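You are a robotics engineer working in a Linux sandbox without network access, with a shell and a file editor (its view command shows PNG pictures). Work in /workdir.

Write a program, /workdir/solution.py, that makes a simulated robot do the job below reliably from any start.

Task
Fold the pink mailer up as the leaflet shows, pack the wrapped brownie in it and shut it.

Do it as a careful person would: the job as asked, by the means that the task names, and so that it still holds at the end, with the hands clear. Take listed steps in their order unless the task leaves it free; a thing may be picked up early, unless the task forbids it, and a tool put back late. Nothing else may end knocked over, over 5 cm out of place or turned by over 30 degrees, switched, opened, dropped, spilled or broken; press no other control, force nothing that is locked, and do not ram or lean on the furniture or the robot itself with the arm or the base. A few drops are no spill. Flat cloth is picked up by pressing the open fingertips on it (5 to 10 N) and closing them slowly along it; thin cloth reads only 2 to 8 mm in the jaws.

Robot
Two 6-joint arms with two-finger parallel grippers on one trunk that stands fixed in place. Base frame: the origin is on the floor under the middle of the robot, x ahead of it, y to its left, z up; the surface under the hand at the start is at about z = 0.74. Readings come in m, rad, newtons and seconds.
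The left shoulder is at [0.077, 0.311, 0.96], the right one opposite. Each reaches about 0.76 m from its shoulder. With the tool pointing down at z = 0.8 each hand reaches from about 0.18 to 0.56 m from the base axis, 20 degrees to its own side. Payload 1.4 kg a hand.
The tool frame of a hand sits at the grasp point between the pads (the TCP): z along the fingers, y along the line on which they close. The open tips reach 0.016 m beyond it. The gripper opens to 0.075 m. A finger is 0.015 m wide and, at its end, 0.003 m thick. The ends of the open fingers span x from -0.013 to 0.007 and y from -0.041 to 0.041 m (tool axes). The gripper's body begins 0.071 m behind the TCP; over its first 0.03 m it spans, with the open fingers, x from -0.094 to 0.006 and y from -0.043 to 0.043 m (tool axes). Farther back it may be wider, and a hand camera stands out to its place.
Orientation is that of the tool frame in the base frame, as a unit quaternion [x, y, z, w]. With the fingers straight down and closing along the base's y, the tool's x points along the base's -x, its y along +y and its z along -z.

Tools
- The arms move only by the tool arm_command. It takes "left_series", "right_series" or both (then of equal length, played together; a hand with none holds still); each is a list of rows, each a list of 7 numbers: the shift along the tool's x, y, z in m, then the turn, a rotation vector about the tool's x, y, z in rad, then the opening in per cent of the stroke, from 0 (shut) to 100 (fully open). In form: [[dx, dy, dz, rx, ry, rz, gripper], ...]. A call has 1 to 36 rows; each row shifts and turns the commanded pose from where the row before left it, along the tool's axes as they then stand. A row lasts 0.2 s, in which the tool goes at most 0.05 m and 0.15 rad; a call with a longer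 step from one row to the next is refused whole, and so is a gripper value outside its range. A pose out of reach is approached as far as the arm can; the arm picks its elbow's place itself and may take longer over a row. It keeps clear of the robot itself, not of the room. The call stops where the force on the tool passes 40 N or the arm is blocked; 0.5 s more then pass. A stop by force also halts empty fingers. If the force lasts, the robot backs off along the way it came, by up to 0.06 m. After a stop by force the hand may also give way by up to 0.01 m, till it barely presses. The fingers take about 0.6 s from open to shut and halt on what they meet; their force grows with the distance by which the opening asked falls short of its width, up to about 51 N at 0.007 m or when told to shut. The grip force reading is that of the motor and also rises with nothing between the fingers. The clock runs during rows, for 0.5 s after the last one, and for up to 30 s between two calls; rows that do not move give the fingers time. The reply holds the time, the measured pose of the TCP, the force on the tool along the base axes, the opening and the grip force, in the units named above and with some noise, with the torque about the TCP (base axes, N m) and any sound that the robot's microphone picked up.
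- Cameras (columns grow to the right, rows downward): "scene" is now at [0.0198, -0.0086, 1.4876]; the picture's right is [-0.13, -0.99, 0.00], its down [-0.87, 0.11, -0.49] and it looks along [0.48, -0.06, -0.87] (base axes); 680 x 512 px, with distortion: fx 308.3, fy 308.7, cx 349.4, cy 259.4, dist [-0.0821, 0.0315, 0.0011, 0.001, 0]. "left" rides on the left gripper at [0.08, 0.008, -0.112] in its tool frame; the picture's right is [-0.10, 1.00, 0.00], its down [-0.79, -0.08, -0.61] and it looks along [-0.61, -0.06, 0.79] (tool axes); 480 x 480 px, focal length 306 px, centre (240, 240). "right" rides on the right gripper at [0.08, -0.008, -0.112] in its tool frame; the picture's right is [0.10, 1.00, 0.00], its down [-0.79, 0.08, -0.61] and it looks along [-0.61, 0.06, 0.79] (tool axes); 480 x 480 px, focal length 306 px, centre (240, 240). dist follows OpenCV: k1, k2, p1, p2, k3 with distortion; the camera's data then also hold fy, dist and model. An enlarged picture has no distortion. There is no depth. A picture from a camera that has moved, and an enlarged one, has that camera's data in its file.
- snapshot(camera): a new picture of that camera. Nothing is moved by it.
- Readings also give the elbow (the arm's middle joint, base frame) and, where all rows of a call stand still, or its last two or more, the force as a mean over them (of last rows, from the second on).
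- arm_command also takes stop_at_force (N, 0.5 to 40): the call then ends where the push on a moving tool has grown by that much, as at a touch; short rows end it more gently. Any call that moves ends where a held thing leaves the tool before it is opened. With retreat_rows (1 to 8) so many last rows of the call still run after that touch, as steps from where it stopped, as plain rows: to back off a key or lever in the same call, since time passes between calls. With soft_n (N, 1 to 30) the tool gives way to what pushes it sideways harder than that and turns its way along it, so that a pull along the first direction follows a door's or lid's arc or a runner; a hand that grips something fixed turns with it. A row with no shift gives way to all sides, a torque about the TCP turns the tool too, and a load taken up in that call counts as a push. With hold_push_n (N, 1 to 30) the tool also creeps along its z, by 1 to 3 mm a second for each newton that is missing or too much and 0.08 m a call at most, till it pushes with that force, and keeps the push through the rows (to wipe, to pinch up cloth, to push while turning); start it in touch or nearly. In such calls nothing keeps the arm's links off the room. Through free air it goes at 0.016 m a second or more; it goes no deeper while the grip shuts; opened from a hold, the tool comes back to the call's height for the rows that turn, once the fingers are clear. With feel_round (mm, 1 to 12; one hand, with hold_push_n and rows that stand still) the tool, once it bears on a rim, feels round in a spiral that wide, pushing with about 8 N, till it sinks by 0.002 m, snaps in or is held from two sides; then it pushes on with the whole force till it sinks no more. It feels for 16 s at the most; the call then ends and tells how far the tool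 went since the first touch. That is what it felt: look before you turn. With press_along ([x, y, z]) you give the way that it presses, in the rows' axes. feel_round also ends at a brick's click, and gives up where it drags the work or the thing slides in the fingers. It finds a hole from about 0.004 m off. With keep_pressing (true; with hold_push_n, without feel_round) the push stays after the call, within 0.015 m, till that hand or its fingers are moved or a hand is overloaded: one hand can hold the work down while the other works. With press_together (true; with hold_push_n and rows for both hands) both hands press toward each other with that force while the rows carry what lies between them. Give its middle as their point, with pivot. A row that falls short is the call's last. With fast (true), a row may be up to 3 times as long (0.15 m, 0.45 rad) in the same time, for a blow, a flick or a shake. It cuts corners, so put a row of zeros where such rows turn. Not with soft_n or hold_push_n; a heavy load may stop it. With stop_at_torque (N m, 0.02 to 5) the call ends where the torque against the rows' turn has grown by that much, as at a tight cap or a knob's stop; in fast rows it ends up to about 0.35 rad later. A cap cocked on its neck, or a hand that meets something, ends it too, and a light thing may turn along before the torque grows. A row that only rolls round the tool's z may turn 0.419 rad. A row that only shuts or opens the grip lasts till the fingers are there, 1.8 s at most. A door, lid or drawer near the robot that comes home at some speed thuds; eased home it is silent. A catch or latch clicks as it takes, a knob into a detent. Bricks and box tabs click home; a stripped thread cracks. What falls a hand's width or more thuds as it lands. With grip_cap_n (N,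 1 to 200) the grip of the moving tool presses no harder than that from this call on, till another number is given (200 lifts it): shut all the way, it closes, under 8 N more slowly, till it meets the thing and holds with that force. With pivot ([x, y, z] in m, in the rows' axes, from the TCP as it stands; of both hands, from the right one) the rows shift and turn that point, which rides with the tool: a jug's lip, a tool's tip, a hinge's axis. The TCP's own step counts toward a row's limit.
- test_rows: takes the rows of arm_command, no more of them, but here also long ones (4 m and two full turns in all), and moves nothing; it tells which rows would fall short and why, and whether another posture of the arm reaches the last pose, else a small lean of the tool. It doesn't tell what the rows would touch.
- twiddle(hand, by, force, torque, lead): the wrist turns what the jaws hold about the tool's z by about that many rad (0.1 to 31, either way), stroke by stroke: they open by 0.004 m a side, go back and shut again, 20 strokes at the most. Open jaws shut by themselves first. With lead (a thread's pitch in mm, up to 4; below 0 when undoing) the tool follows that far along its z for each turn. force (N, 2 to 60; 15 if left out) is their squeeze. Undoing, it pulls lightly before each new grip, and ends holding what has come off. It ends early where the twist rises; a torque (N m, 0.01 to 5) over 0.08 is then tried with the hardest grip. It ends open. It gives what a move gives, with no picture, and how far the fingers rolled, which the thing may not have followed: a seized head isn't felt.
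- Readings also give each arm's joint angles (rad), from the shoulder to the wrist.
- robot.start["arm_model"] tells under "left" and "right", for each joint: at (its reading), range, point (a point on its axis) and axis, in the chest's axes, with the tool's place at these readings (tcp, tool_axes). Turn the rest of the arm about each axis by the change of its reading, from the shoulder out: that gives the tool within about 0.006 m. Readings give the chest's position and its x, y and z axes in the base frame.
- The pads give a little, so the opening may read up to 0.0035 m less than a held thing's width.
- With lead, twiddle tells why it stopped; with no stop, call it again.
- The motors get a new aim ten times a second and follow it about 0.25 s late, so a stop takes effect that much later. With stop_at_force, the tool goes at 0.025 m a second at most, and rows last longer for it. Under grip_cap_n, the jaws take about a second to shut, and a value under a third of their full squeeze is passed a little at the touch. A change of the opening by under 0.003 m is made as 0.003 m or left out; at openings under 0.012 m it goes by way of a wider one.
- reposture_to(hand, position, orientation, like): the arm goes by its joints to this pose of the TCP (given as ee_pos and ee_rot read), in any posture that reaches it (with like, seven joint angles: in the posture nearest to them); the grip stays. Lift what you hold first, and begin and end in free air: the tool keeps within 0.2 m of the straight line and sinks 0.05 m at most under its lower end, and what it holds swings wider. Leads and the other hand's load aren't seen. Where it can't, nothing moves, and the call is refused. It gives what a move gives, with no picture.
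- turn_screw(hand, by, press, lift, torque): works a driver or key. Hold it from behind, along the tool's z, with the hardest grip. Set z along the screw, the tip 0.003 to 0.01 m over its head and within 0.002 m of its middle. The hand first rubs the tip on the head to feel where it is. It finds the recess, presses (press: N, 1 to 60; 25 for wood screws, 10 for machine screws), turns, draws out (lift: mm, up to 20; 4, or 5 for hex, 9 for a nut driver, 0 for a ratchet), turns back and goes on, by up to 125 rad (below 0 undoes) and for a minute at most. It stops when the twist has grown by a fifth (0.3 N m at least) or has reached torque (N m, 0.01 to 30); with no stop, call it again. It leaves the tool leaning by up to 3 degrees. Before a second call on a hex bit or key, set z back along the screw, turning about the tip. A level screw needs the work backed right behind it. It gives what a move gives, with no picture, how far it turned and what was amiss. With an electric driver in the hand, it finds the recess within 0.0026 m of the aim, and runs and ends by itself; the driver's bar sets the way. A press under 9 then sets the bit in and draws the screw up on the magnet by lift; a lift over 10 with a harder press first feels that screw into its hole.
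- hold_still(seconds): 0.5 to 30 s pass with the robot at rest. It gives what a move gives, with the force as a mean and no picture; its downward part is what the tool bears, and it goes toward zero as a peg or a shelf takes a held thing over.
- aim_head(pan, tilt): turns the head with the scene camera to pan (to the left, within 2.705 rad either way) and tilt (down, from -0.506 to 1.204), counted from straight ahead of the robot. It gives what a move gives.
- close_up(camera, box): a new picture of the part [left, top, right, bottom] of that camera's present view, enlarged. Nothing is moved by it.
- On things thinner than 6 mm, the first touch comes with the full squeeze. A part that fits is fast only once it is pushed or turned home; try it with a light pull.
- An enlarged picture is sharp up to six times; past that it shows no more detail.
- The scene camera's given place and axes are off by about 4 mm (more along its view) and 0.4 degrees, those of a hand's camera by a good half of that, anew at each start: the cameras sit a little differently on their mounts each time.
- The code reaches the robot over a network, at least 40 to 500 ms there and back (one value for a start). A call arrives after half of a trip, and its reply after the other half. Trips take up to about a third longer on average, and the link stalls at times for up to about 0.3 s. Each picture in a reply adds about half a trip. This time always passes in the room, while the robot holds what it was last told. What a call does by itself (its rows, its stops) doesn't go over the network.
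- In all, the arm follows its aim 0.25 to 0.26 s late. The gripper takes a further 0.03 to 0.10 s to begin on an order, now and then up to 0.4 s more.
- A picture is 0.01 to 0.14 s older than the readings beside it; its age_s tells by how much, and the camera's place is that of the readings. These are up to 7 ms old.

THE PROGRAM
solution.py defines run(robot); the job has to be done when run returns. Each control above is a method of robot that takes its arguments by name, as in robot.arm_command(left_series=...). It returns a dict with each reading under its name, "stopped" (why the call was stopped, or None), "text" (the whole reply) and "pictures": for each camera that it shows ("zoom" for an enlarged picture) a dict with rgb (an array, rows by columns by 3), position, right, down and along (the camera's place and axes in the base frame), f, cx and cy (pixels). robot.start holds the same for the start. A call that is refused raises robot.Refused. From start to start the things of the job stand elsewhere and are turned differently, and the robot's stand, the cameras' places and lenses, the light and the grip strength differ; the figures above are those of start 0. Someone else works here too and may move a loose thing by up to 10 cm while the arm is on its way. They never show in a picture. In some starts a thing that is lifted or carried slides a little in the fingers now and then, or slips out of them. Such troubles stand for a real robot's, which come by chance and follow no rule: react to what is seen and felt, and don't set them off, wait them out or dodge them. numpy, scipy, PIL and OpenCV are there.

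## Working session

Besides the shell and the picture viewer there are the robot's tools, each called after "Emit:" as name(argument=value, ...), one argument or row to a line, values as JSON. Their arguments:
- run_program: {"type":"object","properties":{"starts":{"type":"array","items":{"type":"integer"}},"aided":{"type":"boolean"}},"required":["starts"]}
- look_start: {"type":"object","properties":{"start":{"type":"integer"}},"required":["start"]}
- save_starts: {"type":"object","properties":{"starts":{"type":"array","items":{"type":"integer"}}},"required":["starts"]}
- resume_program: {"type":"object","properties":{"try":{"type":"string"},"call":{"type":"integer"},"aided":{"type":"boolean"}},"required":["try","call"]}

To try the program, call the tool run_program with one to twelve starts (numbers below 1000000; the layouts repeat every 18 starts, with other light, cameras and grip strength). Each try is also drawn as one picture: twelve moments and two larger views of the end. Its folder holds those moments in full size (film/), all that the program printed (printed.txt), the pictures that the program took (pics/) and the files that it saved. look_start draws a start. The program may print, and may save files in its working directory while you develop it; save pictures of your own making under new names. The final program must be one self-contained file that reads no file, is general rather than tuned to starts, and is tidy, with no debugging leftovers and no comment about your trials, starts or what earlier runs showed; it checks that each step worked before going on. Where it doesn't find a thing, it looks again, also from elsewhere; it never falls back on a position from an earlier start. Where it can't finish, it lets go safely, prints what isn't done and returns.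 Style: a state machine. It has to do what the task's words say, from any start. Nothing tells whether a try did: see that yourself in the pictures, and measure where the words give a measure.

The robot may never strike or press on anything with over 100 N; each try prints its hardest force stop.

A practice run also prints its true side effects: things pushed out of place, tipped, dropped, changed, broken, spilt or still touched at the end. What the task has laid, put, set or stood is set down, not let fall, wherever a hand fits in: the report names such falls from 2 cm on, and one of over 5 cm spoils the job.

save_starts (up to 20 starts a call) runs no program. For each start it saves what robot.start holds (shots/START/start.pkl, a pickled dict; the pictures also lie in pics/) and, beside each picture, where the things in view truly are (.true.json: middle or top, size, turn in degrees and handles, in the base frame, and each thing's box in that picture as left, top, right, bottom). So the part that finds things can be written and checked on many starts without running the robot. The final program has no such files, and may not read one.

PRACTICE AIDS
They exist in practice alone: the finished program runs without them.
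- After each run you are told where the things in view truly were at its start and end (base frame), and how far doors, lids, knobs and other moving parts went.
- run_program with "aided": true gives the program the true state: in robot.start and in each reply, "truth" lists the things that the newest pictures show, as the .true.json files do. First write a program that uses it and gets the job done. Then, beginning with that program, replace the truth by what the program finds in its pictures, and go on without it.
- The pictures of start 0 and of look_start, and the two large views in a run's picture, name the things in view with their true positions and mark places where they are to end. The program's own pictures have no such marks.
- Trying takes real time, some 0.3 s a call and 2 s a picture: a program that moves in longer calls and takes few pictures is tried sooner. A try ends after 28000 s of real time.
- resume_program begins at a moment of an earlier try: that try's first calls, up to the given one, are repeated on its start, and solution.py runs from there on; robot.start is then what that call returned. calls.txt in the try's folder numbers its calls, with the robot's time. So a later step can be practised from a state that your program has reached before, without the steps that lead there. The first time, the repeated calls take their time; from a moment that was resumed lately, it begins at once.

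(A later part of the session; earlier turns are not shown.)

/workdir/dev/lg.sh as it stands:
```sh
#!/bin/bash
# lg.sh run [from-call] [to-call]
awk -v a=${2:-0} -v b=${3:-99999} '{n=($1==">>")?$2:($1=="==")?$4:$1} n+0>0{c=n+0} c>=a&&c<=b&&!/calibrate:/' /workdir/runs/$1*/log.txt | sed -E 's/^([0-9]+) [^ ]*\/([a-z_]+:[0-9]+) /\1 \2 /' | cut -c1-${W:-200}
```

Emit:
run_program(
  starts=[36,38,21,22,23,26],
  aided=true,
)

```text
start 36: the program ran to its end; ended at 998 s after 383 calls; force stops 0; side effects: none; picture: runs/100_start36/film.png
truly, at the start (base frame, m): pink mailer middle [0.442, 0.072, 0.741], turned -61.0 degrees; wrapped brownie middle [0.462, -0.224, 0.754], turned -48.0 degrees; pink mailer inside top [0.445, 0.074, 0.743], turned -61.0 degrees; pink mailer left inner wall middle [0.354, 0.231, 0.741], turned to 0.0 degrees (shut 90.0, open 0.0); pink mailer left wall top middle [0.37, 0.203, 0.741], turned to 0.0 degrees (shut 90.0, open 0.0); pink mailer left outer wall middle [0.385, 0.175, 0.741], turned to -0.0 degrees (shut 90.0, open 0.0); pink mailer left back ear middle [0.463, 0.209, 0.741], turned to 0.0 degrees (shut 90.0, open 0.0); pink mailer left front ear middle [0.315, 0.128, 0.741], turned to -0.0 degrees (shut 90.0, open 0.0); pink mailer left lid wing middle [0.544, 0.24, 0.741], turned to 0.0 degrees (shut 90.0, open 0.0)
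truly, at the end (base frame, m): pink mailer middle [0.408, -0.012, 0.741], turned -85.0 degrees; wrapped brownie middle [0.418, -0.009, 0.757], turned -90.0 degrees; pink mailer inside top [0.411, -0.012, 0.743], turned -85.0 degrees; pink mailer right wall top middle [0.416, -0.097, 0.8], turned to 87.2 degrees (shut 90.0, open 0.0); pink mailer right front ear middle [0.384, -0.1, 0.769], turned to 89.5 degrees (shut 90.0, open 0.0); pink mailer left wall top middle [0.399, 0.073, 0.8], turned to 85.7 degrees (shut 90.0, open 0.0); pink mailer right outer wall middle [0.416, -0.1, 0.771], turned to 89.5 degrees (shut 90.0, open 0.0); pink mailer left front ear middle [0.368, 0.069, 0.769], turned to 89.5 degrees (shut 90.0, open 0.0); pink mailer right inner wall middle [0.415, -0.093, 0.771], turned to 92.1 degrees (shut 90.0, open 0.0); pink mailer left outer wall middle [0.399, 0.076, 0.771], turned to 89.5 degrees (shut 90.0, open 0.0); pink mailer right lid wing middle [0.415, -0.084, 0.776], turned to 103.1 degrees (shut 90.0, open 0.0); pink mailer left inner wall middle [0.4, 0.069, 0.772], turned to 93.6 degrees (shut 90.0, open 0.0); pink mailer left lid wing middle [0.401, 0.065, 0.776], turned to 89.0 degrees (shut 90.0, open 0.0); pink mailer right back ear middle [0.447, -0.094, 0.769], turned to 89.5 degrees (shut 90.0, open 0.0); pink mailer left back ear middle [0.43, 0.075, 0.769], turned to 89.5 degrees (shut 90.0, open 0.0); pink mailer front wall middle [0.351, -0.018, 0.77], turned to 89.3 degrees (shut 90.0, open 0.0)
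truly, parts that move: pink mailer left inner wall turns from 90 (shut) to 0 (open) degrees: 0 at the start, -0.1 to 108.2 on the way, 93.6 at the end; pink mailer left wall top turns from 90 (shut) to 0 (open) degrees: 0 at the start, 0 to 99.4 on the way, 85.7 at the end; pink mailer left outer wall turns from 90 (shut) to 0 (open) degrees: -0 at the start, -0.2 to 90.5 on the way, 89.5 at the end; pink mailer left back ear turns from 90 (shut) to 0 (open) degrees: 0 at the start, -43.9 to 169.8 on the way, 89.5 at the end; pink mailer left front ear turns from 90 (shut) to 0 (open) degrees: -0 at the start, -0 to 171.6 on the way, 89.5 at the end; pink mailer left lid wing turns from 90 (shut) to 0 (open) degrees: 0 at the start, -15.7 to 172 on the way, 89 at the end; pink mailer right front ear turns from 90 (shut) to 0 (open) degrees: -0 at the start, -0 to 171.6 on the way, 89.5 at the end; pink mailer front wall turns from 90 (shut) to 0 (open) degrees: 0 at the start, 0 to 89.6 on the way, 89.3 at the end
The brownie is packed and the mailer is shut.
find_thin@0 clear_bro@8 clear_bro@20 square_up@41 lift_wing@92 lift_lid@104 raise_bac@119 bend_fron@132 raise_fro@172 fold_left@184 fold_righ@206 set_back@219 fold_righ@229 flatten_w@251 fold_left@258 pack@292 fold_wing@316 shut_lid@338 check_shu@376 383

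start 38: the program ran to its end; ended at 1015 s after 422 calls; force stops 0; side effects: none; picture: runs/100_start38/film.png
truly, at the start (base frame, m): pink mailer middle [0.346, -0.044, 0.741], turned -30.0 degrees; wrapped brownie middle [0.451, -0.24, 0.754], turned 140.0 degrees; pink mailer inside top [0.348, -0.04, 0.743], turned -30.0 degrees; pink mailer left back ear middle [0.293, 0.084, 0.741], turned to 0.0 degrees (shut 90.0, open 0.0); pink mailer left outer wall middle [0.244, 0.015, 0.741], turned to -0.0 degrees (shut 90.0, open 0.0); pink mailer left wall top middle [0.216, 0.032, 0.741], turned to -0.0 degrees (shut 90.0, open 0.0); pink mailer left inner wall middle [0.189, 0.048, 0.741], turned to 0.0 degrees (shut 90.0, open 0.0); pink mailer left lid wing middle [0.347, 0.153, 0.741], turned to 0.0 degrees (shut 90.0, open 0.0); pink mailer back wall middle [0.389, 0.03, 0.741], turned to -0.0 degrees (shut 90.0, open 0.0); pink mailer left front ear middle [0.208, -0.061, 0.741], turned to -0.0 degrees (shut 90.0, open 0.0); pink mailer right front ear middle [0.398, -0.172, 0.741], turned to -0.0 degrees (shut 90.0, open 0.0); pink mailer lid middle [0.431, 0.103, 0.741], turned to -0.0 degrees (shut 90.0, open 0.0); pink mailer front wall middle [0.303, -0.117, 0.741], turned to 0.0 degrees (shut 90.0, open 0.0); pink mailer tuck flap middle [0.471, 0.172, 0.741], turned to -0.0 degrees (shut 90.0, open 0.0); pink mailer right back ear middle [0.483, -0.026, 0.741], turned to 0.0 degrees (shut 90.0, open 0.0); pink mailer right outer wall middle [0.447, -0.103, 0.741], turned to -0.0 degrees (shut 90.0, open 0.0)
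truly, at the end (base frame, m): pink mailer middle [0.405, -0.01, 0.741], turned -83.0 degrees; wrapped brownie middle [0.417, -0.009, 0.757], turned 91.0 degrees; pink mailer inside top [0.409, -0.01, 0.743], turned -83.0 degrees; pink mailer right front ear middle [0.384, -0.099, 0.769], turned to 89.5 degrees (shut 90.0, open 0.0); pink mailer right wall top middle [0.416, -0.095, 0.8], turned to 86.0 degrees (shut 90.0, open 0.0); pink mailer left wall top middle [0.395, 0.074, 0.8], turned to 84.8 degrees (shut 90.0, open 0.0); pink mailer right outer wall middle [0.416, -0.098, 0.771], turned to 89.5 degrees (shut 90.0, open 0.0); pink mailer left front ear middle [0.363, 0.07, 0.769], turned to 89.5 degrees (shut 90.0, open 0.0); pink mailer right inner wall middle [0.415, -0.091, 0.771], turned to 93.2 degrees (shut 90.0, open 0.0); pink mailer left outer wall middle [0.394, 0.078, 0.771], turned to 89.5 degrees (shut 90.0, open 0.0); pink mailer right lid wing middle [0.415, -0.082, 0.776], turned to 103.2 degrees (shut 90.0, open 0.0); pink mailer left inner wall middle [0.395, 0.07, 0.772], turned to 94.5 degrees (shut 90.0, open 0.0); pink mailer left lid wing middle [0.397, 0.061, 0.776], turned to 103.3 degrees (shut 90.0, open 0.0); pink mailer left back ear middle [0.426, 0.078, 0.769], turned to 89.5 degrees (shut 90.0, open 0.0); pink mailer right back ear middle [0.446, -0.091, 0.769], turned to 89.5 degrees (shut 90.0, open 0.0); pink mailer front wall middle [0.349, -0.017, 0.77], turned to 89.3 degrees (shut 90.0, open 0.0)
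truly, parts that move: pink mailer left back ear turns from 90 (shut) to 0 (open) degrees: 0 at the start, -46.9 to 166 on the way, 89.5 at the end; pink mailer left outer wall turns from 90 (shut) to 0 (open) degrees: -0 at the start, -0.1 to 90.5 on the way, 89.5 at the end; pink mailer left wall top turns from 90 (shut) to 0 (open) degrees: -0 at the start, -0 to 99.4 on the way, 84.8 at the end; pink mailer left inner wall turns from 90 (shut) to 0 (open) degrees: 0 at the start, 0 to 108.7 on the way, 94.5 at the end; pink mailer left lid wing turns from 90 (shut) to 0 (open) degrees: 0 at the start, -11 to 172 on the way, 103.3 at the end; pink mailer back wall turns from 90 (shut) to 0 (open) degrees: -0 at the start, -0.1 to 154.1 on the way, 90.9 at the end; pink mailer left front ear turns from 90 (shut) to 0 (open) degrees: -0 at the start, -0 to 171.9 on the way, 89.5 at the end; pink mailer right front ear turns from 90 (shut) to 0 (open) degrees: -0 at the start, -0 to 172 on the way, 89.5 at the end
bend_front: the front wall does not stay off the table
The brownie is packed and the mailer is shut.
find_thin@0 clear_bro@8 clear_bro@22 square_up@43 lift_wing@104 lift_lid@118 raise_bac@131 bend_fron@144 recover@179 clear_bro@191 square_up@193 bend_fron@193 raise_fro@203 fold_left@217 fold_righ@239 set_back@252 fold_righ@264 flatten_w@291 fold_left@298 pack@332 fold_wing@356 shut_lid@378 check_shu@415 422

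start 21: the program ran to its end; ended at 950 s after 390 calls; force stops 0; side effects: none; picture: runs/100_start21/film.png
truly, at the start (base frame, m): pink mailer middle [0.302, 0.141, 0.741], turned -56.0 degrees; wrapped brownie middle [0.418, -0.154, 0.754], turned -139.0 degrees; pink mailer inside top [0.306, 0.143, 0.743], turned -56.0 degrees; pink mailer back wall middle [0.373, 0.189, 0.741], turned to -0.0 degrees (shut 90.0, open 0.0); pink mailer left back ear middle [0.31, 0.279, 0.741], turned to 0.0 degrees (shut 90.0, open 0.0); pink mailer lid middle [0.442, 0.236, 0.741], turned to -0.0 degrees (shut 90.0, open 0.0); pink mailer left outer wall middle [0.236, 0.238, 0.741], turned to -0.0 degrees (shut 90.0, open 0.0); pink mailer left lid wing middle [0.388, 0.318, 0.741], turned to 0.0 degrees (shut 90.0, open 0.0); pink mailer left wall top middle [0.218, 0.264, 0.741], turned to 0.0 degrees (shut 90.0, open 0.0); pink mailer right back ear middle [0.434, 0.097, 0.741], turned to 0.0 degrees (shut 90.0, open 0.0); pink mailer front wall middle [0.232, 0.093, 0.741], turned to 0.0 degrees (shut 90.0, open 0.0); pink mailer right outer wall middle [0.369, 0.044, 0.741], turned to -0.0 degrees (shut 90.0, open 0.0); pink mailer left inner wall middle [0.2, 0.291, 0.741], turned to 0.0 degrees (shut 90.0, open 0.0); pink mailer right lid wing middle [0.498, 0.156, 0.741], turned to 0.0 degrees (shut 90.0, open 0.0); pink mailer left front ear middle [0.171, 0.184, 0.741], turned to -0.0 degrees (shut 90.0, open 0.0); pink mailer tuck flap middle [0.508, 0.281, 0.741], turned to -0.0 degrees (shut 90.0, open 0.0)
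truly, at the end (base frame, m): pink mailer middle [0.4, -0.006, 0.741], turned -82.0 degrees; wrapped brownie middle [0.411, -0.004, 0.757], turned -87.0 degrees; pink mailer inside top [0.404, -0.006, 0.743], turned -82.0 degrees; pink mailer right front ear middle [0.38, -0.095, 0.769], turned to 89.5 degrees (shut 90.0, open 0.0); pink mailer right wall top middle [0.412, -0.091, 0.8], turned to 84.1 degrees (shut 90.0, open 0.0); pink mailer left wall top middle [0.388, 0.078, 0.8], turned to 84.0 degrees (shut 90.0, open 0.0); pink mailer left front ear middle [0.356, 0.074, 0.769], turned to 89.5 degrees (shut 90.0, open 0.0); pink mailer right outer wall middle [0.412, -0.094, 0.771], turned to 89.5 degrees (shut 90.0, open 0.0); pink mailer left outer wall middle [0.388, 0.081, 0.771], turned to 89.5 degrees (shut 90.0, open 0.0); pink mailer right inner wall middle [0.411, -0.087, 0.772], turned to 95.2 degrees (shut 90.0, open 0.0); pink mailer right lid wing middle [0.41, -0.078, 0.776], turned to 103.1 degrees (shut 90.0, open 0.0); pink mailer left inner wall middle [0.389, 0.074, 0.772], turned to 95.2 degrees (shut 90.0, open 0.0); pink mailer left lid wing middle [0.39, 0.065, 0.776], turned to 103.2 degrees (shut 90.0, open 0.0); pink mailer left back ear middle [0.419, 0.082, 0.769], turned to 89.5 degrees (shut 90.0, open 0.0); pink mailer right back ear middle [0.442, -0.086, 0.769], turned to 89.5 degrees (shut 90.0, open 0.0); pink mailer front wall middle [0.344, -0.014, 0.77], turned to 89.4 degrees (shut 90.0, open 0.0)
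truly, parts that move: pink mailer back wall turns from 90 (shut) to 0 (open) degrees: -0 at the start, -0.1 to 153.4 on the way, 90.9 at the end; pink mailer left back ear turns from 90 (shut) to 0 (open) degrees: 0 at the start, -45 to 166.6 on the way, 89.5 at the end; pink mailer lid turns from 90 (shut) to 0 (open) degrees: -0 at the start, -7.8 to 91.5 on the way, 91.5 at the end; pink mailer left outer wall turns from 90 (shut) to 0 (open) degrees: -0 at the start, -0.2 to 90.5 on the way, 89.5 at the end; pink mailer left lid wing turns from 90 (shut) to 0 (open) degrees: 0 at the start, -13.7 to 172 on the way, 103.2 at the end; pink mailer left wall top turns from 90 (shut) to 0 (open) degrees: 0 at the start, 0 to 99.3 on the way, 84 at the end; pink mailer right back ear turns from 90 (shut) to 0 (open) degrees: 0 at the start, -48.2 to 167.6 on the way, 89.5 at the end; pink mailer front wall turns from 90 (shut) to 0 (open) degrees: 0 at the start, 0 to 90.1 on the way, 89.4 at the end
The brownie is packed and the mailer is shut.
find_thin@0 clear_bro@8 clear_bro@22 square_up@43 lift_wing@94 lift_lid@108 raise_bac@122 bend_fron@135 raise_fro@171 fold_left@182 fold_righ@203 set_back@215 fold_righ@232 flatten_w@259 fold_left@266 pack@300 fold_wing@323 shut_lid@345 check_shu@383 390

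start 22: the program ran to its end; ended at 940 s after 393 calls; force stops 0; side effects: none; picture: runs/100_start22/film.png
truly, at the start (base frame, m): pink mailer middle [0.286, 0.053, 0.741], turned -108.0 degrees; wrapped brownie middle [0.37, -0.178, 0.754], turned 26.0 degrees; pink mailer inside top [0.29, 0.052, 0.743], turned -108.0 degrees; pink mailer left outer wall middle [0.322, 0.165, 0.741], turned to -0.0 degrees (shut 90.0, open 0.0); pink mailer right inner wall middle [0.229, -0.119, 0.741], turned to 0.0 degrees (shut 90.0, open 0.0); pink mailer left wall top middle [0.332, 0.196, 0.741], turned to 0.0 degrees (shut 90.0, open 0.0); pink mailer right back ear middle [0.332, -0.077, 0.741], turned to 0.0 degrees (shut 90.0, open 0.0); pink mailer right wall top middle [0.239, -0.089, 0.741], turned to 0.0 degrees (shut 90.0, open 0.0); pink mailer left front ear middle [0.24, 0.184, 0.741], turned to -0.0 degrees (shut 90.0, open 0.0); pink mailer left inner wall middle [0.342, 0.226, 0.741], turned to 0.0 degrees (shut 90.0, open 0.0); pink mailer right outer wall middle [0.249, -0.058, 0.741], turned to -0.0 degrees (shut 90.0, open 0.0); pink mailer left back ear middle [0.4, 0.132, 0.741], turned to 0.0 degrees (shut 90.0, open 0.0); pink mailer right lid wing middle [0.417, -0.093, 0.741], turned to 0.0 degrees (shut 90.0, open 0.0); pink mailer front wall middle [0.205, 0.08, 0.741], turned to 0.0 degrees (shut 90.0, open 0.0); pink mailer back wall middle [0.367, 0.027, 0.741], turned to -0.0 degrees (shut 90.0, open 0.0); pink mailer right front ear middle [0.172, -0.025, 0.741], turned to -0.0 degrees (shut 90.0, open 0.0)
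truly, at the end (base frame, m): pink mailer middle [0.406, -0.001, 0.741], turned -85.0 degrees; pink mailer inside top [0.41, -0.001, 0.743], turned -85.0 degrees; pink mailer right wall top middle [0.413, -0.086, 0.8], turned to 85.3 degrees (shut 90.0, open 0.0); pink mailer right front ear middle [0.381, -0.089, 0.769], turned to 89.5 degrees (shut 90.0, open 0.0); pink mailer left wall top middle [0.398, 0.083, 0.8], turned to 86.7 degrees (shut 90.0, open 0.0); pink mailer left front ear middle [0.367, 0.081, 0.769], turned to 89.5 degrees (shut 90.0, open 0.0); pink mailer right outer wall middle [0.413, -0.09, 0.771], turned to 89.5 degrees (shut 90.0, open 0.0); pink mailer right inner wall middle [0.413, -0.083, 0.772], turned to 93.9 degrees (shut 90.0, open 0.0); pink mailer left outer wall middle [0.398, 0.087, 0.771], turned to 89.5 degrees (shut 90.0, open 0.0); pink mailer right lid wing middle [0.413, -0.073, 0.776], turned to 103.2 degrees (shut 90.0, open 0.0); pink mailer left inner wall middle [0.399, 0.08, 0.771], turned to 92.6 degrees (shut 90.0, open 0.0); pink mailer left lid wing middle [0.4, 0.07, 0.776], turned to 103.3 degrees (shut 90.0, open 0.0); pink mailer right back ear middle [0.444, -0.084, 0.769], turned to 89.5 degrees (shut 90.0, open 0.0); pink mailer left back ear middle [0.429, 0.086, 0.769], turned to 89.5 degrees (shut 90.0, open 0.0); pink mailer front wall middle [0.349, -0.006, 0.77], turned to 89.3 degrees (shut 90.0, open 0.0); pink mailer tuck flap middle [0.352, -0.006, 0.769], turned to 88.1 degrees (shut 90.0, open 0.0)
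truly, parts that move: pink mailer left outer wall turns from 90 (shut) to 0 (open) degrees: -0 at the start, -0.1 to 90.5 on the way, 89.5 at the end; pink mailer right inner wall turns from 90 (shut) to 0 (open) degrees: 0 at the start, 0 to 108.6 on the way, 93.9 at the end; pink mailer left wall top turns from 90 (shut) to 0 (open) degrees: 0 at the start, 0 to 99.3 on the way, 86.7 at the end; pink mailer right back ear turns from 90 (shut) to 0 (open) degrees: 0 at the start, -49 to 163.8 on the way, 89.5 at the end; pink mailer right wall top turns from 90 (shut) to 0 (open) degrees: 0 at the start, 0 to 99.2 on the way, 85.3 at the end; pink mailer left front ear turns from 90 (shut) to 0 (open) degrees: -0 at the start, -0 to 172 on the way, 89.5 at the end; pink mailer left inner wall turns from 90 (shut) to 0 (open) degrees: 0 at the start, 0 to 108.4 on the way, 92.6 at the end; pink mailer right outer wall turns from 90 (shut) to 0 (open) degrees: -0 at the start, -0.1 to 90.5 on the way, 89.5 at the end
The brownie is packed and the mailer is shut.
find_thin@0 clear_bro@8 clear_bro@22 square_up@43 lift_wing@89 lift_lid@103 raise_bac@118 bend_fron@131 raise_fro@170 fold_left@181 fold_righ@202 set_back@214 fold_righ@233 flatten_w@260 fold_left@267 pack@301 fold_wing@325 shut_lid@347 check_shu@386 393

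start 23: the program ran to its end; ended at 1020 s after 388 calls; force stops 0; side effects: none; picture: runs/100_start23/film.png
truly, at the start (base frame, m): pink mailer middle [0.341, 0.004, 0.741], turned -85.0 degrees; wrapped brownie middle [0.446, -0.252, 0.754], turned -179.0 degrees; pink mailer inside top [0.345, 0.005, 0.743], turned -85.0 degrees; pink mailer left front ear middle [0.247, 0.106, 0.741], turned to -0.0 degrees (shut 90.0, open 0.0); pink mailer front wall middle [0.256, -0.003, 0.741], turned to 0.0 degrees (shut 90.0, open 0.0); pink mailer left outer wall middle [0.33, 0.121, 0.741], turned to -0.0 degrees (shut 90.0, open 0.0); pink mailer left wall top middle [0.327, 0.153, 0.741], turned to 0.0 degrees (shut 90.0, open 0.0); pink mailer left inner wall middle [0.324, 0.185, 0.741], turned to 0.0 degrees (shut 90.0, open 0.0); pink mailer left back ear middle [0.415, 0.121, 0.741], turned to 0.0 degrees (shut 90.0, open 0.0); pink mailer right front ear middle [0.267, -0.113, 0.741], turned to -0.0 degrees (shut 90.0, open 0.0); pink mailer back wall middle [0.426, 0.012, 0.741], turned to -0.0 degrees (shut 90.0, open 0.0); pink mailer right outer wall middle [0.351, -0.113, 0.741], turned to -0.0 degrees (shut 90.0, open 0.0); pink mailer right wall top middle [0.354, -0.145, 0.741], turned to 0.0 degrees (shut 90.0, open 0.0); pink mailer right back ear middle [0.434, -0.098, 0.741], turned to 0.0 degrees (shut 90.0, open 0.0); pink mailer left lid wing middle [0.501, 0.117, 0.741], turned to 0.0 degrees (shut 90.0, open 0.0); pink mailer lid middle [0.509, 0.02, 0.741], turned to -0.0 degrees (shut 90.0, open 0.0)
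truly, at the end (base frame, m): pink mailer middle [0.402, 0.001, 0.741], turned -85.0 degrees; wrapped brownie middle [0.414, 0.004, 0.757], turned -90.0 degrees; pink mailer inside top [0.406, 0.002, 0.743], turned -85.0 degrees; pink mailer right wall top middle [0.409, -0.084, 0.8], turned to 85.5 degrees (shut 90.0, open 0.0); pink mailer right front ear middle [0.378, -0.086, 0.769], turned to 89.5 degrees (shut 90.0, open 0.0); pink mailer left wall top middle [0.395, 0.086, 0.8], turned to 83.1 degrees (shut 90.0, open 0.0); pink mailer left front ear middle [0.363, 0.083, 0.769], turned to 89.5 degrees (shut 90.0, open 0.0); pink mailer right outer wall middle [0.41, -0.087, 0.771], turned to 89.5 degrees (shut 90.0, open 0.0); pink mailer right inner wall middle [0.409, -0.08, 0.772], turned to 93.7 degrees (shut 90.0, open 0.0); pink mailer left outer wall middle [0.395, 0.089, 0.771], turned to 89.6 degrees (shut 90.0, open 0.0); pink mailer right lid wing middle [0.409, -0.071, 0.776], turned to 103.2 degrees (shut 90.0, open 0.0); pink mailer left inner wall middle [0.396, 0.082, 0.772], turned to 96.1 degrees (shut 90.0, open 0.0); pink mailer left lid wing middle [0.397, 0.073, 0.776], turned to 103.2 degrees (shut 90.0, open 0.0); pink mailer right back ear middle [0.44, -0.081, 0.769], turned to 89.5 degrees (shut 90.0, open 0.0); pink mailer front wall middle [0.346, -0.004, 0.77], turned to 89.3 degrees (shut 90.0, open 0.0); pink mailer tuck flap middle [0.349, -0.003, 0.769], turned to 88.0 degrees (shut 90.0, open 0.0)
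truly, parts that move: pink mailer left front ear turns from 90 (shut) to 0 (open) degrees: -0 at the start, -0 to 172 on the way, 89.5 at the end; pink mailer front wall turns from 90 (shut) to 0 (open) degrees: 0 at the start, 0 to 89.6 on the way, 89.3 at the end; pink mailer left outer wall turns from 90 (shut) to 0 (open) degrees: -0 at the start, -0.1 to 90.5 on the way, 89.6 at the end; pink mailer left wall top turns from 90 (shut) to 0 (open) degrees: 0 at the start, 0 to 98.9 on the way, 83.1 at the end; pink mailer left inner wall turns from 90 (shut) to 0 (open) degrees: 0 at the start, -0.1 to 107.8 on the way, 96.1 at the end; pink mailer left back ear turns from 90 (shut) to 0 (open) degrees: 0 at the start, -43.6 to 167.4 on the way, 89.5 at the end; pink mailer right front ear turns from 90 (shut) to 0 (open) degrees: -0 at the start, -0 to 172 on the way, 89.5 at the end; pink mailer back wall turns from 90 (shut) to 0 (open) degrees: -0 at the start, -0.1 to 153.2 on the way, 90.9 at the end
The brownie is packed and the mailer is shut.
find_thin@0 clear_bro@8 clear_bro@22 square_up@40 lift_wing@86 lift_lid@100 raise_bac@114 bend_fron@127 raise_fro@166 fold_left@177 fold_righ@198 set_back@210 fold_righ@229 flatten_w@257 fold_left@264 pack@299 fold_wing@323 shut_lid@345 check_shu@381 388

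start 26: the program ran to its end; ended at 1049 s after 382 calls; force stops 0; side effects: none; picture: runs/100_start26/film.png
truly, at the start (base frame, m): pink mailer middle [0.346, 0.251, 0.741], turned -116.0 degrees; wrapped brownie middle [0.334, -0.067, 0.754], turned 96.0 degrees; pink mailer inside top [0.35, 0.249, 0.743], turned -116.0 degrees; pink mailer left front ear middle [0.32, 0.387, 0.741], turned to -0.0 degrees (shut 90.0, open 0.0); pink mailer left outer wall middle [0.398, 0.356, 0.741], turned to -0.0 degrees (shut 90.0, open 0.0); pink mailer front wall middle [0.27, 0.289, 0.741], turned to 0.0 degrees (shut 90.0, open 0.0); pink mailer left wall top middle [0.413, 0.386, 0.741], turned to 0.0 degrees (shut 90.0, open 0.0); pink mailer left inner wall middle [0.427, 0.414, 0.741], turned to 0.0 degrees (shut 90.0, open 0.0); pink mailer left back ear middle [0.47, 0.312, 0.741], turned to 0.0 degrees (shut 90.0, open 0.0); pink mailer right front ear middle [0.222, 0.19, 0.741], turned to -0.0 degrees (shut 90.0, open 0.0); pink mailer back wall middle [0.423, 0.213, 0.741], turned to -0.0 degrees (shut 90.0, open 0.0); pink mailer right outer wall middle [0.294, 0.146, 0.741], turned to -0.0 degrees (shut 90.0, open 0.0); pink mailer left lid wing middle [0.543, 0.264, 0.741], turned to 0.0 degrees (shut 90.0, open 0.0); pink mailer right wall top middle [0.28, 0.117, 0.741], turned to 0.0 degrees (shut 90.0, open 0.0); pink mailer right back ear middle [0.373, 0.115, 0.741], turned to 0.0 degrees (shut 90.0, open 0.0); pink mailer lid middle [0.498, 0.176, 0.741], turned to -0.0 degrees (shut 90.0, open 0.0)
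truly, at the end (base frame, m): pink mailer middle [0.406, -0.003, 0.741], turned -85.0 degrees; wrapped brownie middle [0.42, 0.0, 0.757], turned 92.0 degrees; pink mailer inside top [0.41, -0.003, 0.743], turned -85.0 degrees; pink mailer right wall top middle [0.413, -0.088, 0.8], turned to 83.5 degrees (shut 90.0, open 0.0); pink mailer right front ear middle [0.382, -0.091, 0.769], turned to 89.5 degrees (shut 90.0, open 0.0); pink mailer left wall top middle [0.398, 0.082, 0.8], turned to 83.2 degrees (shut 90.0, open 0.0); pink mailer left front ear middle [0.366, 0.079, 0.769], turned to 89.5 degrees (shut 90.0, open 0.0); pink mailer right outer wall middle [0.414, -0.091, 0.771], turned to 89.6 degrees (shut 90.0, open 0.0); pink mailer left outer wall middle [0.398, 0.085, 0.771], turned to 89.6 degrees (shut 90.0, open 0.0); pink mailer right inner wall middle [0.413, -0.084, 0.772], turned to 95.7 degrees (shut 90.0, open 0.0); pink mailer right lid wing middle [0.413, -0.075, 0.776], turned to 103.2 degrees (shut 90.0, open 0.0); pink mailer left inner wall middle [0.398, 0.078, 0.772], turned to 96.1 degrees (shut 90.0, open 0.0); pink mailer left lid wing middle [0.4, 0.07, 0.776], turned to 100.7 degrees (shut 90.0, open 0.0); pink mailer left back ear middle [0.429, 0.084, 0.769], turned to 89.5 degrees (shut 90.0, open 0.0); pink mailer right back ear middle [0.444, -0.085, 0.769], turned to 89.5 degrees (shut 90.0, open 0.0); pink mailer front wall middle [0.349, -0.008, 0.77], turned to 89.5 degrees (shut 90.0, open 0.0)
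truly, parts that move: pink mailer left front ear turns from 90 (shut) to 0 (open) degrees: -0 at the start, -1 to 172 on the way, 89.5 at the end; pink mailer left outer wall turns from 90 (shut) to 0 (open) degrees: -0 at the start, -0.2 to 90.5 on the way, 89.6 at the end; pink mailer front wall turns from 90 (shut) to 0 (open) degrees: 0 at the start, 0 to 89.7 on the way, 89.5 at the end; pink mailer left wall top turns from 90 (shut) to 0 (open) degrees: 0 at the start, 0 to 99.2 on the way, 83.2 at the end; pink mailer left inner wall turns from 90 (shut) to 0 (open) degrees: 0 at the start, 0 to 108.5 on the way, 96.1 at the end; pink mailer left back ear turns from 90 (shut) to 0 (open) degrees: 0 at the start, -45 to 166.1 on the way, 89.5 at the end; pink mailer right front ear turns from 90 (shut) to 0 (open) degrees: -0 at the start, -0 to 172 on the way, 89.5 at the end; pink mailer back wall turns from 90 (shut) to 0 (open) degrees: -0 at the start, -0.1 to 153.6 on the way, 90.9 at the end
The brownie is packed and the mailer is shut.
find_thin@0 clear_bro@8 clear_bro@22 square_up@43 lift_wing@94 lift_lid@105 raise_bac@116 bend_fron@129 raise_fro@168 fold_left@180 fold_righ@202 set_back@215 fold_righ@226 flatten_w@254 fold_left@261 pack@296 fold_wing@320 shut_lid@342 check_shu@375 382
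```

```bash
cd /workdir; W=185 dev/lg.sh 100_start36 310 378 | grep -v "bear_on:13[12][0-9] R([^L]*$" | cut -c1-185; echo; W=185 dev/lg.sh 100_start26 355 376
```

```text
310 pack:1671 R(4,12,25) m(0,-1,-1) g52:6 
311 pack:1672 R(2,14,26) m(-2,0,4) g52:6 brownie(409,-4,772,-93,18) 
312 pack:1673 R(1,16,26) m(-3,2,4) g59 brownie(410,-4,757,-94,0) 
313 pack:1674 R(171,-27,122) m(1,3,2) g59 
314 pack:1675 R(170,-29,121) m(-0,1,1) g59 
315 SEE pack:1676/measure:846 [392.   -1.2 -90.2] err[-6.   3.8 -0.2] met0.78 wr0.05 RI100/92
316 BROWNIE True [404.   -0.2  85.5] ([0.41, -0.004, 0.757], -94.0, 0)
== fold_wings call 316 t 836.7
317 fold_wings:1685 L(-171,5,142) m(-1,5,2) g38 
318 pinch:1047 L(-124,56,155) m(-0,-0,-3) g38 
320 pinch:1048 L(-49,58,118) m(1,1,3) g38 
321 pinch:1049 L(-49,58,118) m(1,2,3) g2:51 lid=1
322 fold_wings:1691 R(172,4,138) m(2,4,-2) g8 
323 SEE fold_wings:1692/measure:846 [392.7  -0.9 -90.4] err[-5.3  4.1 -0.4] met0.72 wr0.05 RI100/92
324 squeeze_wing:1346 R(147,73,129) m(2,1,-1) g8 
325 squeeze_wing:1347 R(116,73,117) m(1,1,2) g4 
326 squeeze_wing:1349 R(80,44,116) m(2,-0,1) g50 F2.1/5 RW=90
327 squeeze_wing:1350 R(53,51,113) m(7,-2,-2) g12 F0.0/12 RW=160
328 squeeze_wing:1351 R(52,54,113) m(7,1,-2) g5:51 F0.0/12 RW=172
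329 fold_wings:1694 L(-48,57,118) m(2,2,3) g8 box(398,1,742,-93,0) brownie(410,2,757,-97,0) 
330 fold_wings:1695 L(-141,62,136) m(-1,5,1) g8 LW=-1
331 squeeze_wing:1346 L(-147,76,131) m(-2,4,1) g8 
332 squeeze_wing:1347 L(-115,73,117) m(-0,1,2) g5 box(398,3,742,-93,0) LW=3
333 squeeze_wing:1349 L(-79,43,116) m(-1,-1,1) g50 F2.1/6 box(394,5,742,-92,0) brownie(406,6,757,-96,0) LW=102
334 squeeze_wing:1350 L(-50,53,114) m(-5,0,-1) g12 F0.0/10 box(397,5,742,-92,0) brownie(409,6,757,-97,0) LW=166
335 squeeze_wing:1351 L(-50,54,113) m(-5,2,-2) g7:29 F0.0/10 LW=172
336 release_wing:1357 R(46,52,113) m(1,-0,-2) g12 F0.0/1 box(399,1,741,-90,0) brownie(410,2,757,-94,0) RW=160
337 release_wing:1358 R(148,25,129) m(-2,0,-1) g66 box(400,-2,742,-88,0) brownie(411,0,757,-93,0) RW=104
338 SEE fold_wings:1702/measure:846 [393.1   1.2 -88.5] err[-6.9  3.2 -0.5] met0.72 wr0.06 RW102/104
== shut_lid call 338 t 885.3
339 shut_lid:1716 R(101,95,201) m(-4,4,1) g30 
340 shut_lid:1717 R(-14,92,210) m(1,1,1) g30 
341 bear_on:1306 R(-11,70,210) m(4,6,-2) g36 F4.0/20 L(-43,61,113) m(-1,8,-2) g6:25 F2.7/10 box(408,-5,742,-88,0) brownie(419,-4,757,-93,0) lid=4 tuck=13
343 bear_on:1306 R(-11,54,199) m(5,1,0) g43 F5.0/18 L(-41,60,113) m(0,7,-2) g6:26 F2.0/10 tuck=40
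344 SEE shut_lid:1719/measure:846 [401.4  -2.  -89.5] err[-5.6  4.  -0.5] met0.77 wr0.05 tuck43/42
345 bear_on:1306 R(-17,43,182) m(-1,-7,-2) g50 F5.1/8 L(-45,51,113) m(0,7,-2) g6:26 F0.9/6 tuck=68
346 bear_on:1306 R(-16,43,167) m(0,-3,-2) g50 F4.6/8 L(-44,50,113) m(1,6,-2) g6:26 tuck=93
347 bear_on:1306 R(-16,42,159) m(0,1,1) g39 F4.4/8 L(-45,51,114) m(1,6,-1) g6:24 tuck=109
348 release_wing:1357 L(-46,47,114) m(0,3,-1) g10 box(406,-6,741,-87,0) brownie(417,-4,757,-92,0) tuck=115 LW=168
349 release_wing:1358 L(-148,28,134) m(2,3,4) g66 box(407,-8,741,-85,0) brownie(417,-5,757,-90,0) LW=86
350 SEE shut_lid:1724/measure:846 [400.9  -3.8 -85.7] err[-6.1  4.2 -0.7] met0.55 wr0.05 RI99/92 LW104/86 LI101/94
351 shut_lid:1725 L(-10,73,11) m(0,-3,-1) g0 
352 shut_lid:1727 L(-11,65,5) m(-1,0,-1) g0 
353 shut_lid:1727 L(-11,66,6) m(-1,2,-0) g0 
354 shut_lid:1727 L(-10,66,6) m(-0,2,-0) g0 
355 shut_lid:1727 L(-10,68,7) m(0,3,1) g0 
356 shut_lid:1728 L(-14,65,-4) m(-4,0,-6) g0 F10.0/15 
357 SEE shut_lid:1729/measure:846 [401.4  -3.5 -85.8] err[-5.6  3.5 -0.8] met0.48 wr0.05 RI100/92 LW104/86 LI101/94
359 SEE shut_lid:1729/measure:854 [401.3  -3.5 -85.8] err[-5.7  3.5 -0.8] met0.56 wr0.05 RI100/92 LW104/86 LI101/94
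360 bear_on:1306 R(-16,21,145) m(1,2,-2) g39 F4.5/13 back=91 lid=12
361 bear_on:1306 R(-16,12,138) m(1,8,3) g38 F4.5/11 lid=18
366 shut_lid:1731 R(-15,4,135) m(1,0,-0) g38:4 F6.0/6 lid=23
367 shut_lid:1738 R(-15,6,135) m(0,2,1) g38:3 F4.3/12 
368 bear_on:1306 R(-13,-19,108) m(2,4,2) g36:4 F4.3/6 box(409,-9,741,-85,0) brownie(419,-6,757,-90,0) lid=48
370 bear_on:1306 R(-12,-29,90) m(3,1,-1) g36:3 F4.7/6 lid=61 tuck=113
371 bear_on:1306 R(-12,-33,78) m(4,0,-1) g36:3 F4.7/7 lid=70 LW=88
372 shut_lid:1742 R(-17,-43,81) m(-0,4,-1) g60 F2.5/8 box(409,-11,741,-85,0) brownie(419,-8,757,-90,0) lid=73 tuck=102
373 shut_lid:1743 R(-17,-45,81) m(-0,3,-0) g60 F2.5/9 
374 shut_lid:1744 R(-11,-52,57) m(5,-1,-5) g60 F12.0/15 box(407,-13,741,-85,0) brownie(417,-9,757,-90,0) lid=91 tuck=88
375 leave:985 R(10,-47,135) m(-4,4,2) g60 
376 leave:985 L(-100,98,40) m(0,4,-2) g0 
== check_shut call 376 t 973.6
377 park:1002 L(-341,-103,192) m(2,3,2) g0 R(313,-150,190) m(-3,5,-0) g60 
378 SEE 2/measure_lid:1026/measure:846 [401.   -7.8 -85. ] err[-7.   4.2 -0. ] met0.80 wr0.03 lid51/92 tuck57/88 RI100/92 LW104/89 LI100/94

355 SEE shut_lid:1724/measure:846 [400.   -5.9 -85.2] err[-5.  -2.9 -0.2] met0.72 wr0.05 
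356 shut_lid:1725 L(-10,72,11) m(0,-4,-1) g0 
357 shut_lid:1727 L(-10,65,6) m(0,0,0) g0 
358 shut_lid:1728 L(-13,64,-1) m(-3,-0,-3) g0 F10.0/15 
359 SEE shut_lid:1729/measure:846 [400.3  -5.8 -85.2] err[-5.7 -2.8 -0.2] met0.72 wr0.06 RI102/96
360 bear_on:1306 R(-13,21,146) m(3,2,-0) g39:3 F4.5/13 back=91 lid=10
361 bear_on:1306 R(-13,14,142) m(3,10,7) g39:3 F4.6/12 lid=14
362 bear_on:1315 R(-13,12,141) m(3,8,6) g39:4 F4.9/12 
363 bear_on:1315 R(-14,11,140) m(3,8,5) g39:4 F5.4/8 
364 bear_on:1315 R(-14,9,139) m(3,5,3) g39:2 F5.9/11 lid=18
365 bear_on:1315 R(-14,8,138) m(3,4,3) g39:3 F6.0/10 
366 shut_lid:1731 R(-14,2,136) m(3,-2,1) g34:5 F6.0/7 lid=24
367 shut_lid:1738 R(-13,4,136) m(1,1,0) g34:5 F4.3/9 
368 bear_on:1306 R(-12,-24,109) m(2,1,3) g34:5 F4.3/7 lid=49
369 bear_on:1306 R(-11,-33,93) m(3,-1,2) g31:7 F4.3/6 lid=61
370 bear_on:1306 R(-10,-39,74) m(4,-4,-5) g26:9 F4.4/7 lid=76
371 shut_lid:1742 R(-15,-49,79) m(2,-2,-2) g59 F1.4/8 tuck=100
372 shut_lid:1743 R(-15,-50,80) m(2,-3,-1) g59 F1.4/8 
373 shut_lid:1744 R(-11,-56,56) m(6,-6,-6) g59 F12.0/15 lid=92 tuck=88
374 leave:985 R(11,-48,136) m(-2,3,3) g59 
375 leave:985 L(-101,96,43) m(-1,2,1) g0 
== check_shut call 375 t 1027.2
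376 park:1002 L(-344,-102,192) m(1,-0,2) g0 R(310,-155,189) m(-2,1,-1) g59 
```

```bash
cd /workdir && W=185 dev/lg.sh 100_start38 144 217
```

```text
144 SEE raise_back:1495/measure:846 [329.6   1.2 -85.1] err[ 2.6  2.2 -0.1] met0.91 wr0.00 back90/89 RBE-25/-24 LBE-23/-23
== bend_front call 144 t 372.3
145 drag:1115 L(-176,10,54) m(-0,1,-1) g0 R(175,-16,57) m(-2,3,2) g0 
146 drag:1116 L(-130,2,12) m(-0,2,-1) g0 R(129,-20,13) m(-1,-0,-0) g0 
147 drag:1117 L(-132,-0,0) m(-2,-0,-3) g0 F12.0/15 R(131,-21,0) m(1,-1,-3) g0 F12.0/15 
148 drag:1125 L(-168,76,55) m(1,5,-0) g0 R(180,27,55) m(-1,3,0) g0 box(378,-3,742,-88,0) back=87
149 SEE :1503/drag_to:1094/measure:846 [380.9  -0.8 -88.4] err[ 2.9  2.2 -0.4] met0.93 wr0.00 
150 drag:1115 L(-177,-10,54) m(-1,3,-1) g0 R(175,-18,54) m(-2,-2,-1) g0 
151 drag:1116 L(-131,-9,14) m(-1,1,1) g0 R(130,-11,11) m(0,-1,-2) g0 
152 drag:1117 L(-133,-12,0) m(-3,-2,-3) g0 F12.0/17 R(132,-12,1) m(2,-2,-2) g0 F12.0/19 
153 drag:1125 L(-178,8,53) m(0,6,-2) g0 R(174,-6,54) m(-1,2,-0) g0 box(389,-2,741,-88,0) 
154 SEE :1503/drag_to:1094/measure:846 [391.7   0.3 -88.4] err[ 2.7  2.3 -0.4] met0.93 wr0.00 
155 bend_front:1504 L(-39,-44,60) m(1,1,-0) g0 
156 hold_down:1039 L(-31,-19,28) m(-1,-1,-2) g0 
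157 hold_down:1040 L(-30,-16,11) m(0,2,0) g0 
158 hold_down:1041 L(-35,-22,-3) m(-5,-4,-6) g0 F22.0/24 
159 SEE 505/hold_down:1042/measure:846 [391.5   0.3 -88.3] err[ 2.5  2.3 -0.3] met0.91 wr0.00 back87/86
160 scoop:1157 R(106,-77,53) m(-4,3,1) g74 
161 scoop:1158 R(107,-78,13) m(1,2,-1) g74 
162 scoop:1158 R(108,-80,13) m(1,0,-1) g74 
163 scoop:1158 R(108,-80,13) m(1,0,-1) g74 
164 scoop:1158 R(108,-80,13) m(1,0,-1) g74 
165 scoop:1160 R(96,-81,6) m(-5,-1,-1) g75 F6.6/5 
166 scoop:1163 R(86,-81,40) m(-1,-1,-3) g75 F4.3/6 RFE=41
167 scoop:1165 R(194,-80,92) m(1,-0,-1) g74 RFE=16
168 SEE nt:1515/scoop:1167/measure:846 [391.7   0.4 -88.3] err[ 2.7  2.4 -0.3] met0.90 wr0.00 RFE15/16
169 bend_front:1516 R(143,-94,60) m(1,1,-4) g74 
170 bend_front:1517 R(130,-96,38) m(-0,-1,0) g74 
171 bend_front:1518 R(77,-109,36) m(1,-3,-1) g74 F1.0/10 RFE=23
172 bend_front:1519 R(61,-106,35) m(5,-0,-1) g74 F4.0/16 front=7 RFE=29
173 bend_front:1520 R(59,-97,51) m(4,-0,-7) g75:2 F6.5/15 front=28 RFE=37
174 bend_front:1521 R(61,-53,60) m(7,17,-14) g75:3 F6.5/15 L(-31,-37,-1) m(-1,-19,-4) g0 F22.2/24 box(403,8,741,-80,0) front=50 RFE=32
175 bend_front:1523 R(57,-103,48) m(1,-1,-2) g74 front=23 RFE=26
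176 leave:985 R(144,-94,75) m(-2,9,0) g74 RFE=18
177 SEE bend_front:1525/measure:846 [388.8   5.5 -85.8] err[-13.2  -2.5  -5.8] met0.16 wr0.18 front33/23 RFE28/18
179 SEE bend_front:1525/measure:854 [405.6  10.  -80.5] err[ 3.6  2.  -0.5] met0.82 wr0.00 front13/23 RFE17/18
!! SETBACK 179
== recover call 179 t 446.2
180 free_hands:1760 L(-24,-46,6) m(5,3,7) g0 R(137,-130,76) m(-0,-2,1) g74 
181 let_go:989 L(-21,-42,9) m(3,4,3) g0 
182 let_go:990 L(-21,-41,9) m(3,4,3) g18 
183 let_go:992 L(-80,-25,60) m(2,6,1) g18 back=85
184 park:1002 L(-335,-78,189) m(3,2,-1) g18 
185 let_go:989 R(137,-128,76) m(-0,2,-1) g74 
186 let_go:990 R(137,-128,76) m(0,2,-1) g74 
187 let_go:992 R(212,-131,106) m(2,9,-1) g74 
188 park:1002 R(310,-181,189) m(-3,9,-1) g74 
189 SEE recover:1796/measure:846 [405.6  10.1 -80.4] err[ 3.6  2.1 -0.4] met0.90 wr0.00 front22/23 back85/85 LW20/18
190 SEE recover:1796/measure:846 [405.5  10.1 -80.4] err[ 3.5  2.1 -0.4] met0.91 wr0.00 front23/23 back85/85 LW20/18
191 SEE recover:1799/measure:846 [405.5  10.1 -80.5] err[ 3.5  2.1 -0.5] met0.90 wr0.00 RFE17/18 RBE-25/-24 LFE-1/0 LBE-23/-23
== clear_brownie call 191 t 469.6
193 BROWNIE True [ 545. -264.   90.] ([0.547, -0.267, 0.754], 90.0, 0)
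== square_up call 193 t 469.6
== bend_front call 193 t 469.6
194 drag:1115 L(-179,2,54) m(-2,1,-1) g0 R(174,-45,49) m(0,-7,-5) g0 
195 drag:1116 L(-130,-0,13) m(0,-0,0) g0 R(130,-18,15) m(0,2,2) g0 
196 drag:1117 L(-132,1,0) m(-2,1,-3) g0 F12.0/19 R(131,-23,1) m(1,-3,-2) g0 F12.0/16 
197 drag:1125 L(-163,10,54) m(2,3,-1) g0 R(179,-70,54) m(1,5,-1) g0 box(392,-3,742,-87,0) 
198 SEE :1503/drag_to:1094/measure:846 [394.7  -0.8 -87.8] err[ 2.7  2.2 -0.8] met0.90 wr0.00 
199 bend_front:1504 L(-41,-46,60) m(-1,-1,0) g0 
200 hold_down:1039 L(-31,-20,28) m(-1,-2,-2) g0 
201 hold_down:1040 L(-28,-17,13) m(2,1,2) g0 
202 hold_down:1041 L(-34,-24,-3) m(-4,-6,-6) g0 F22.0/25 
203 SEE 505/hold_down:1042/measure:846 [394.9  -1.1 -87.8] err[ 2.9  1.9 -0.8] met0.85 wr0.00 back85/84
== raise_front call 203 t 501.3
204 raise_front:1544 R(105,-86,77) m(1,-0,0) g74 L(-30,-39,-0) m(1,-21,-3) g0 F18.2/21 
205 raise_front:1546 R(45,-84,8) m(1,2,1) g69 
206 raise_front:1547 R(43,-73,21) m(-1,-7,-4) g42:2 F3.2/10 box(397,-1,741,-85,0) front=39
   >> 207 ['stopped in row 7 (right hand): the held thing left the tool; the commanded pose is now the measured one']
   >> 208 ['stopped in row 2 (right hand): the held thing left the tool; the commanded pose is now the measured one']
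   >> 209 ['stopped in row 1 (right hand): the held thing left the tool; the commanded pose is now the measured one']
210 raise_front:1548 R(39,-51,45) m(-5,5,12) g7:3 box(407,4,741,-82,0) front=73 back=82
211 raise_front:1549 R(37,-46,47) m(-7,10,14) g3:46 box(405,3,741,-83,0) front=84
212 raise_front:1550 R(38,-45,47) m(-6,11,13) g3:44 F6.0/19 
213 leave:985 L(-97,-24,77) m(4,7,4) g0 box(408,2,741,-85,0) 
214 raise_front:1553 L(-191,-29,80) m(-1,1,-0) g0 
215 SEE raise_front:1554/measure:846 [411.5   4.3 -86. ] err[ 2.5  2.3 -1. ] met0.89 wr0.00 front85/86 back82/82
216 slide_back:1136 R(39,-82,47) m(0,3,0) g2:43 F6.0/7 box(392,-2,741,-90,0) 
217 SEE 56/slide_back:1138/measure:846 [395.1  -0.4 -90.3] err[ 3.1  1.6 -0.3] met0.86 wr0.01 
== fold_left_ears call 217 t 532.3
```

```bash
cd /workdir && for r in runs/097_* runs/099_* runs/100_*; do echo "$r: $(grep -E 'squeeze_wing:[0-9]+ [LR].* g[4-9]:' $r/log.txt | sed -E 's/.* ([LR])\(.* (g[0-9]+:[0-9]+).*/\1\2/' | tr '\n' ' ') | $(grep -E 'release_wing' $r/log.txt | grep -oE '[LR]W=[0-9]+' | tr '\n' ' ') | $(grep -E 'pinch:[0-9]+ [LR].* g[1-9]:' $r/log.txt | sed -E 's/.* ([LR])\(.* (g[0-9]+:[0-9]+).*/\1\2/' | tr '\n' ' ')"; done
```

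```text
runs/097_start25: Rg6:57 Lg7:25  | RW=164 RW=104 LW=163 LW=104  | Lg3:57 Lg2:57 
runs/097_start27: Rg6:54 Lg6:54 Lg6:39  | RW=165 RW=104 LW=167 LW=104  | Lg2:54 Lg2:54 Rg3:54 
runs/097_start28: Rg6:59 Lg7:24  | RW=165 RW=104 LW=165 LW=104  | Lg3:59 Lg2:59 
runs/097_start29: Rg6:20 Lg7:26  | RW=162 RW=104 LW=165 LW=108  | Lg3:51 Lg2:51 
runs/099_start19: Rg6:17 Lg7:26  | RW=164 RW=104 LW=163 LW=104  | Lg3:50 Lg2:50 
runs/099_start24: Rg7:25 Lg7:28  | RW=168 RW=104 LW=163 LW=108  | Lg3:60 Lg2:60 
runs/099_start30: Rg6:59 Lg7:59  | RW=162 RW=103 LW=164 LW=104  | Lg3:59 Lg2:59 
runs/099_start33: Rg6:59 Lg6:40  | RW=165 RW=104 LW=161 LW=104  | Lg3:58 Lg2:58 
runs/099_start35: Rg6:53 Lg6:26  | RW=165 RW=104 LW=164 LW=103  | Lg2:52 Lg2:53 
runs/100_start21: Rg6:53 Lg7:34  | RW=167 RW=103 LW=164 LW=108  | Lg3:53 Lg2:53 
runs/100_start22: Rg6:51 Lg7:29  | RW=164 RW=103 LW=164 LW=107  | Lg3:51 Lg2:51 
runs/100_start23: Rg6:18 Lg6:22  | RW=165 RW=104 LW=165 LW=104  | Lg3:50 Lg2:50 
runs/100_start26: Rg6:23 Lg7:28  | RW=164 RW=104 LW=166 LW=101  | Lg3:55 Lg2:55 
runs/100_start36: Rg5:51 Lg7:29  | RW=160 RW=104 LW=168 LW=86  | Lg3:51 Lg2:51 
runs/100_start38: Rg6:20 Lg7:32  | RW=163 RW=104 LW=168 LW=104  | Lg3:52 Lg2:52 
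```

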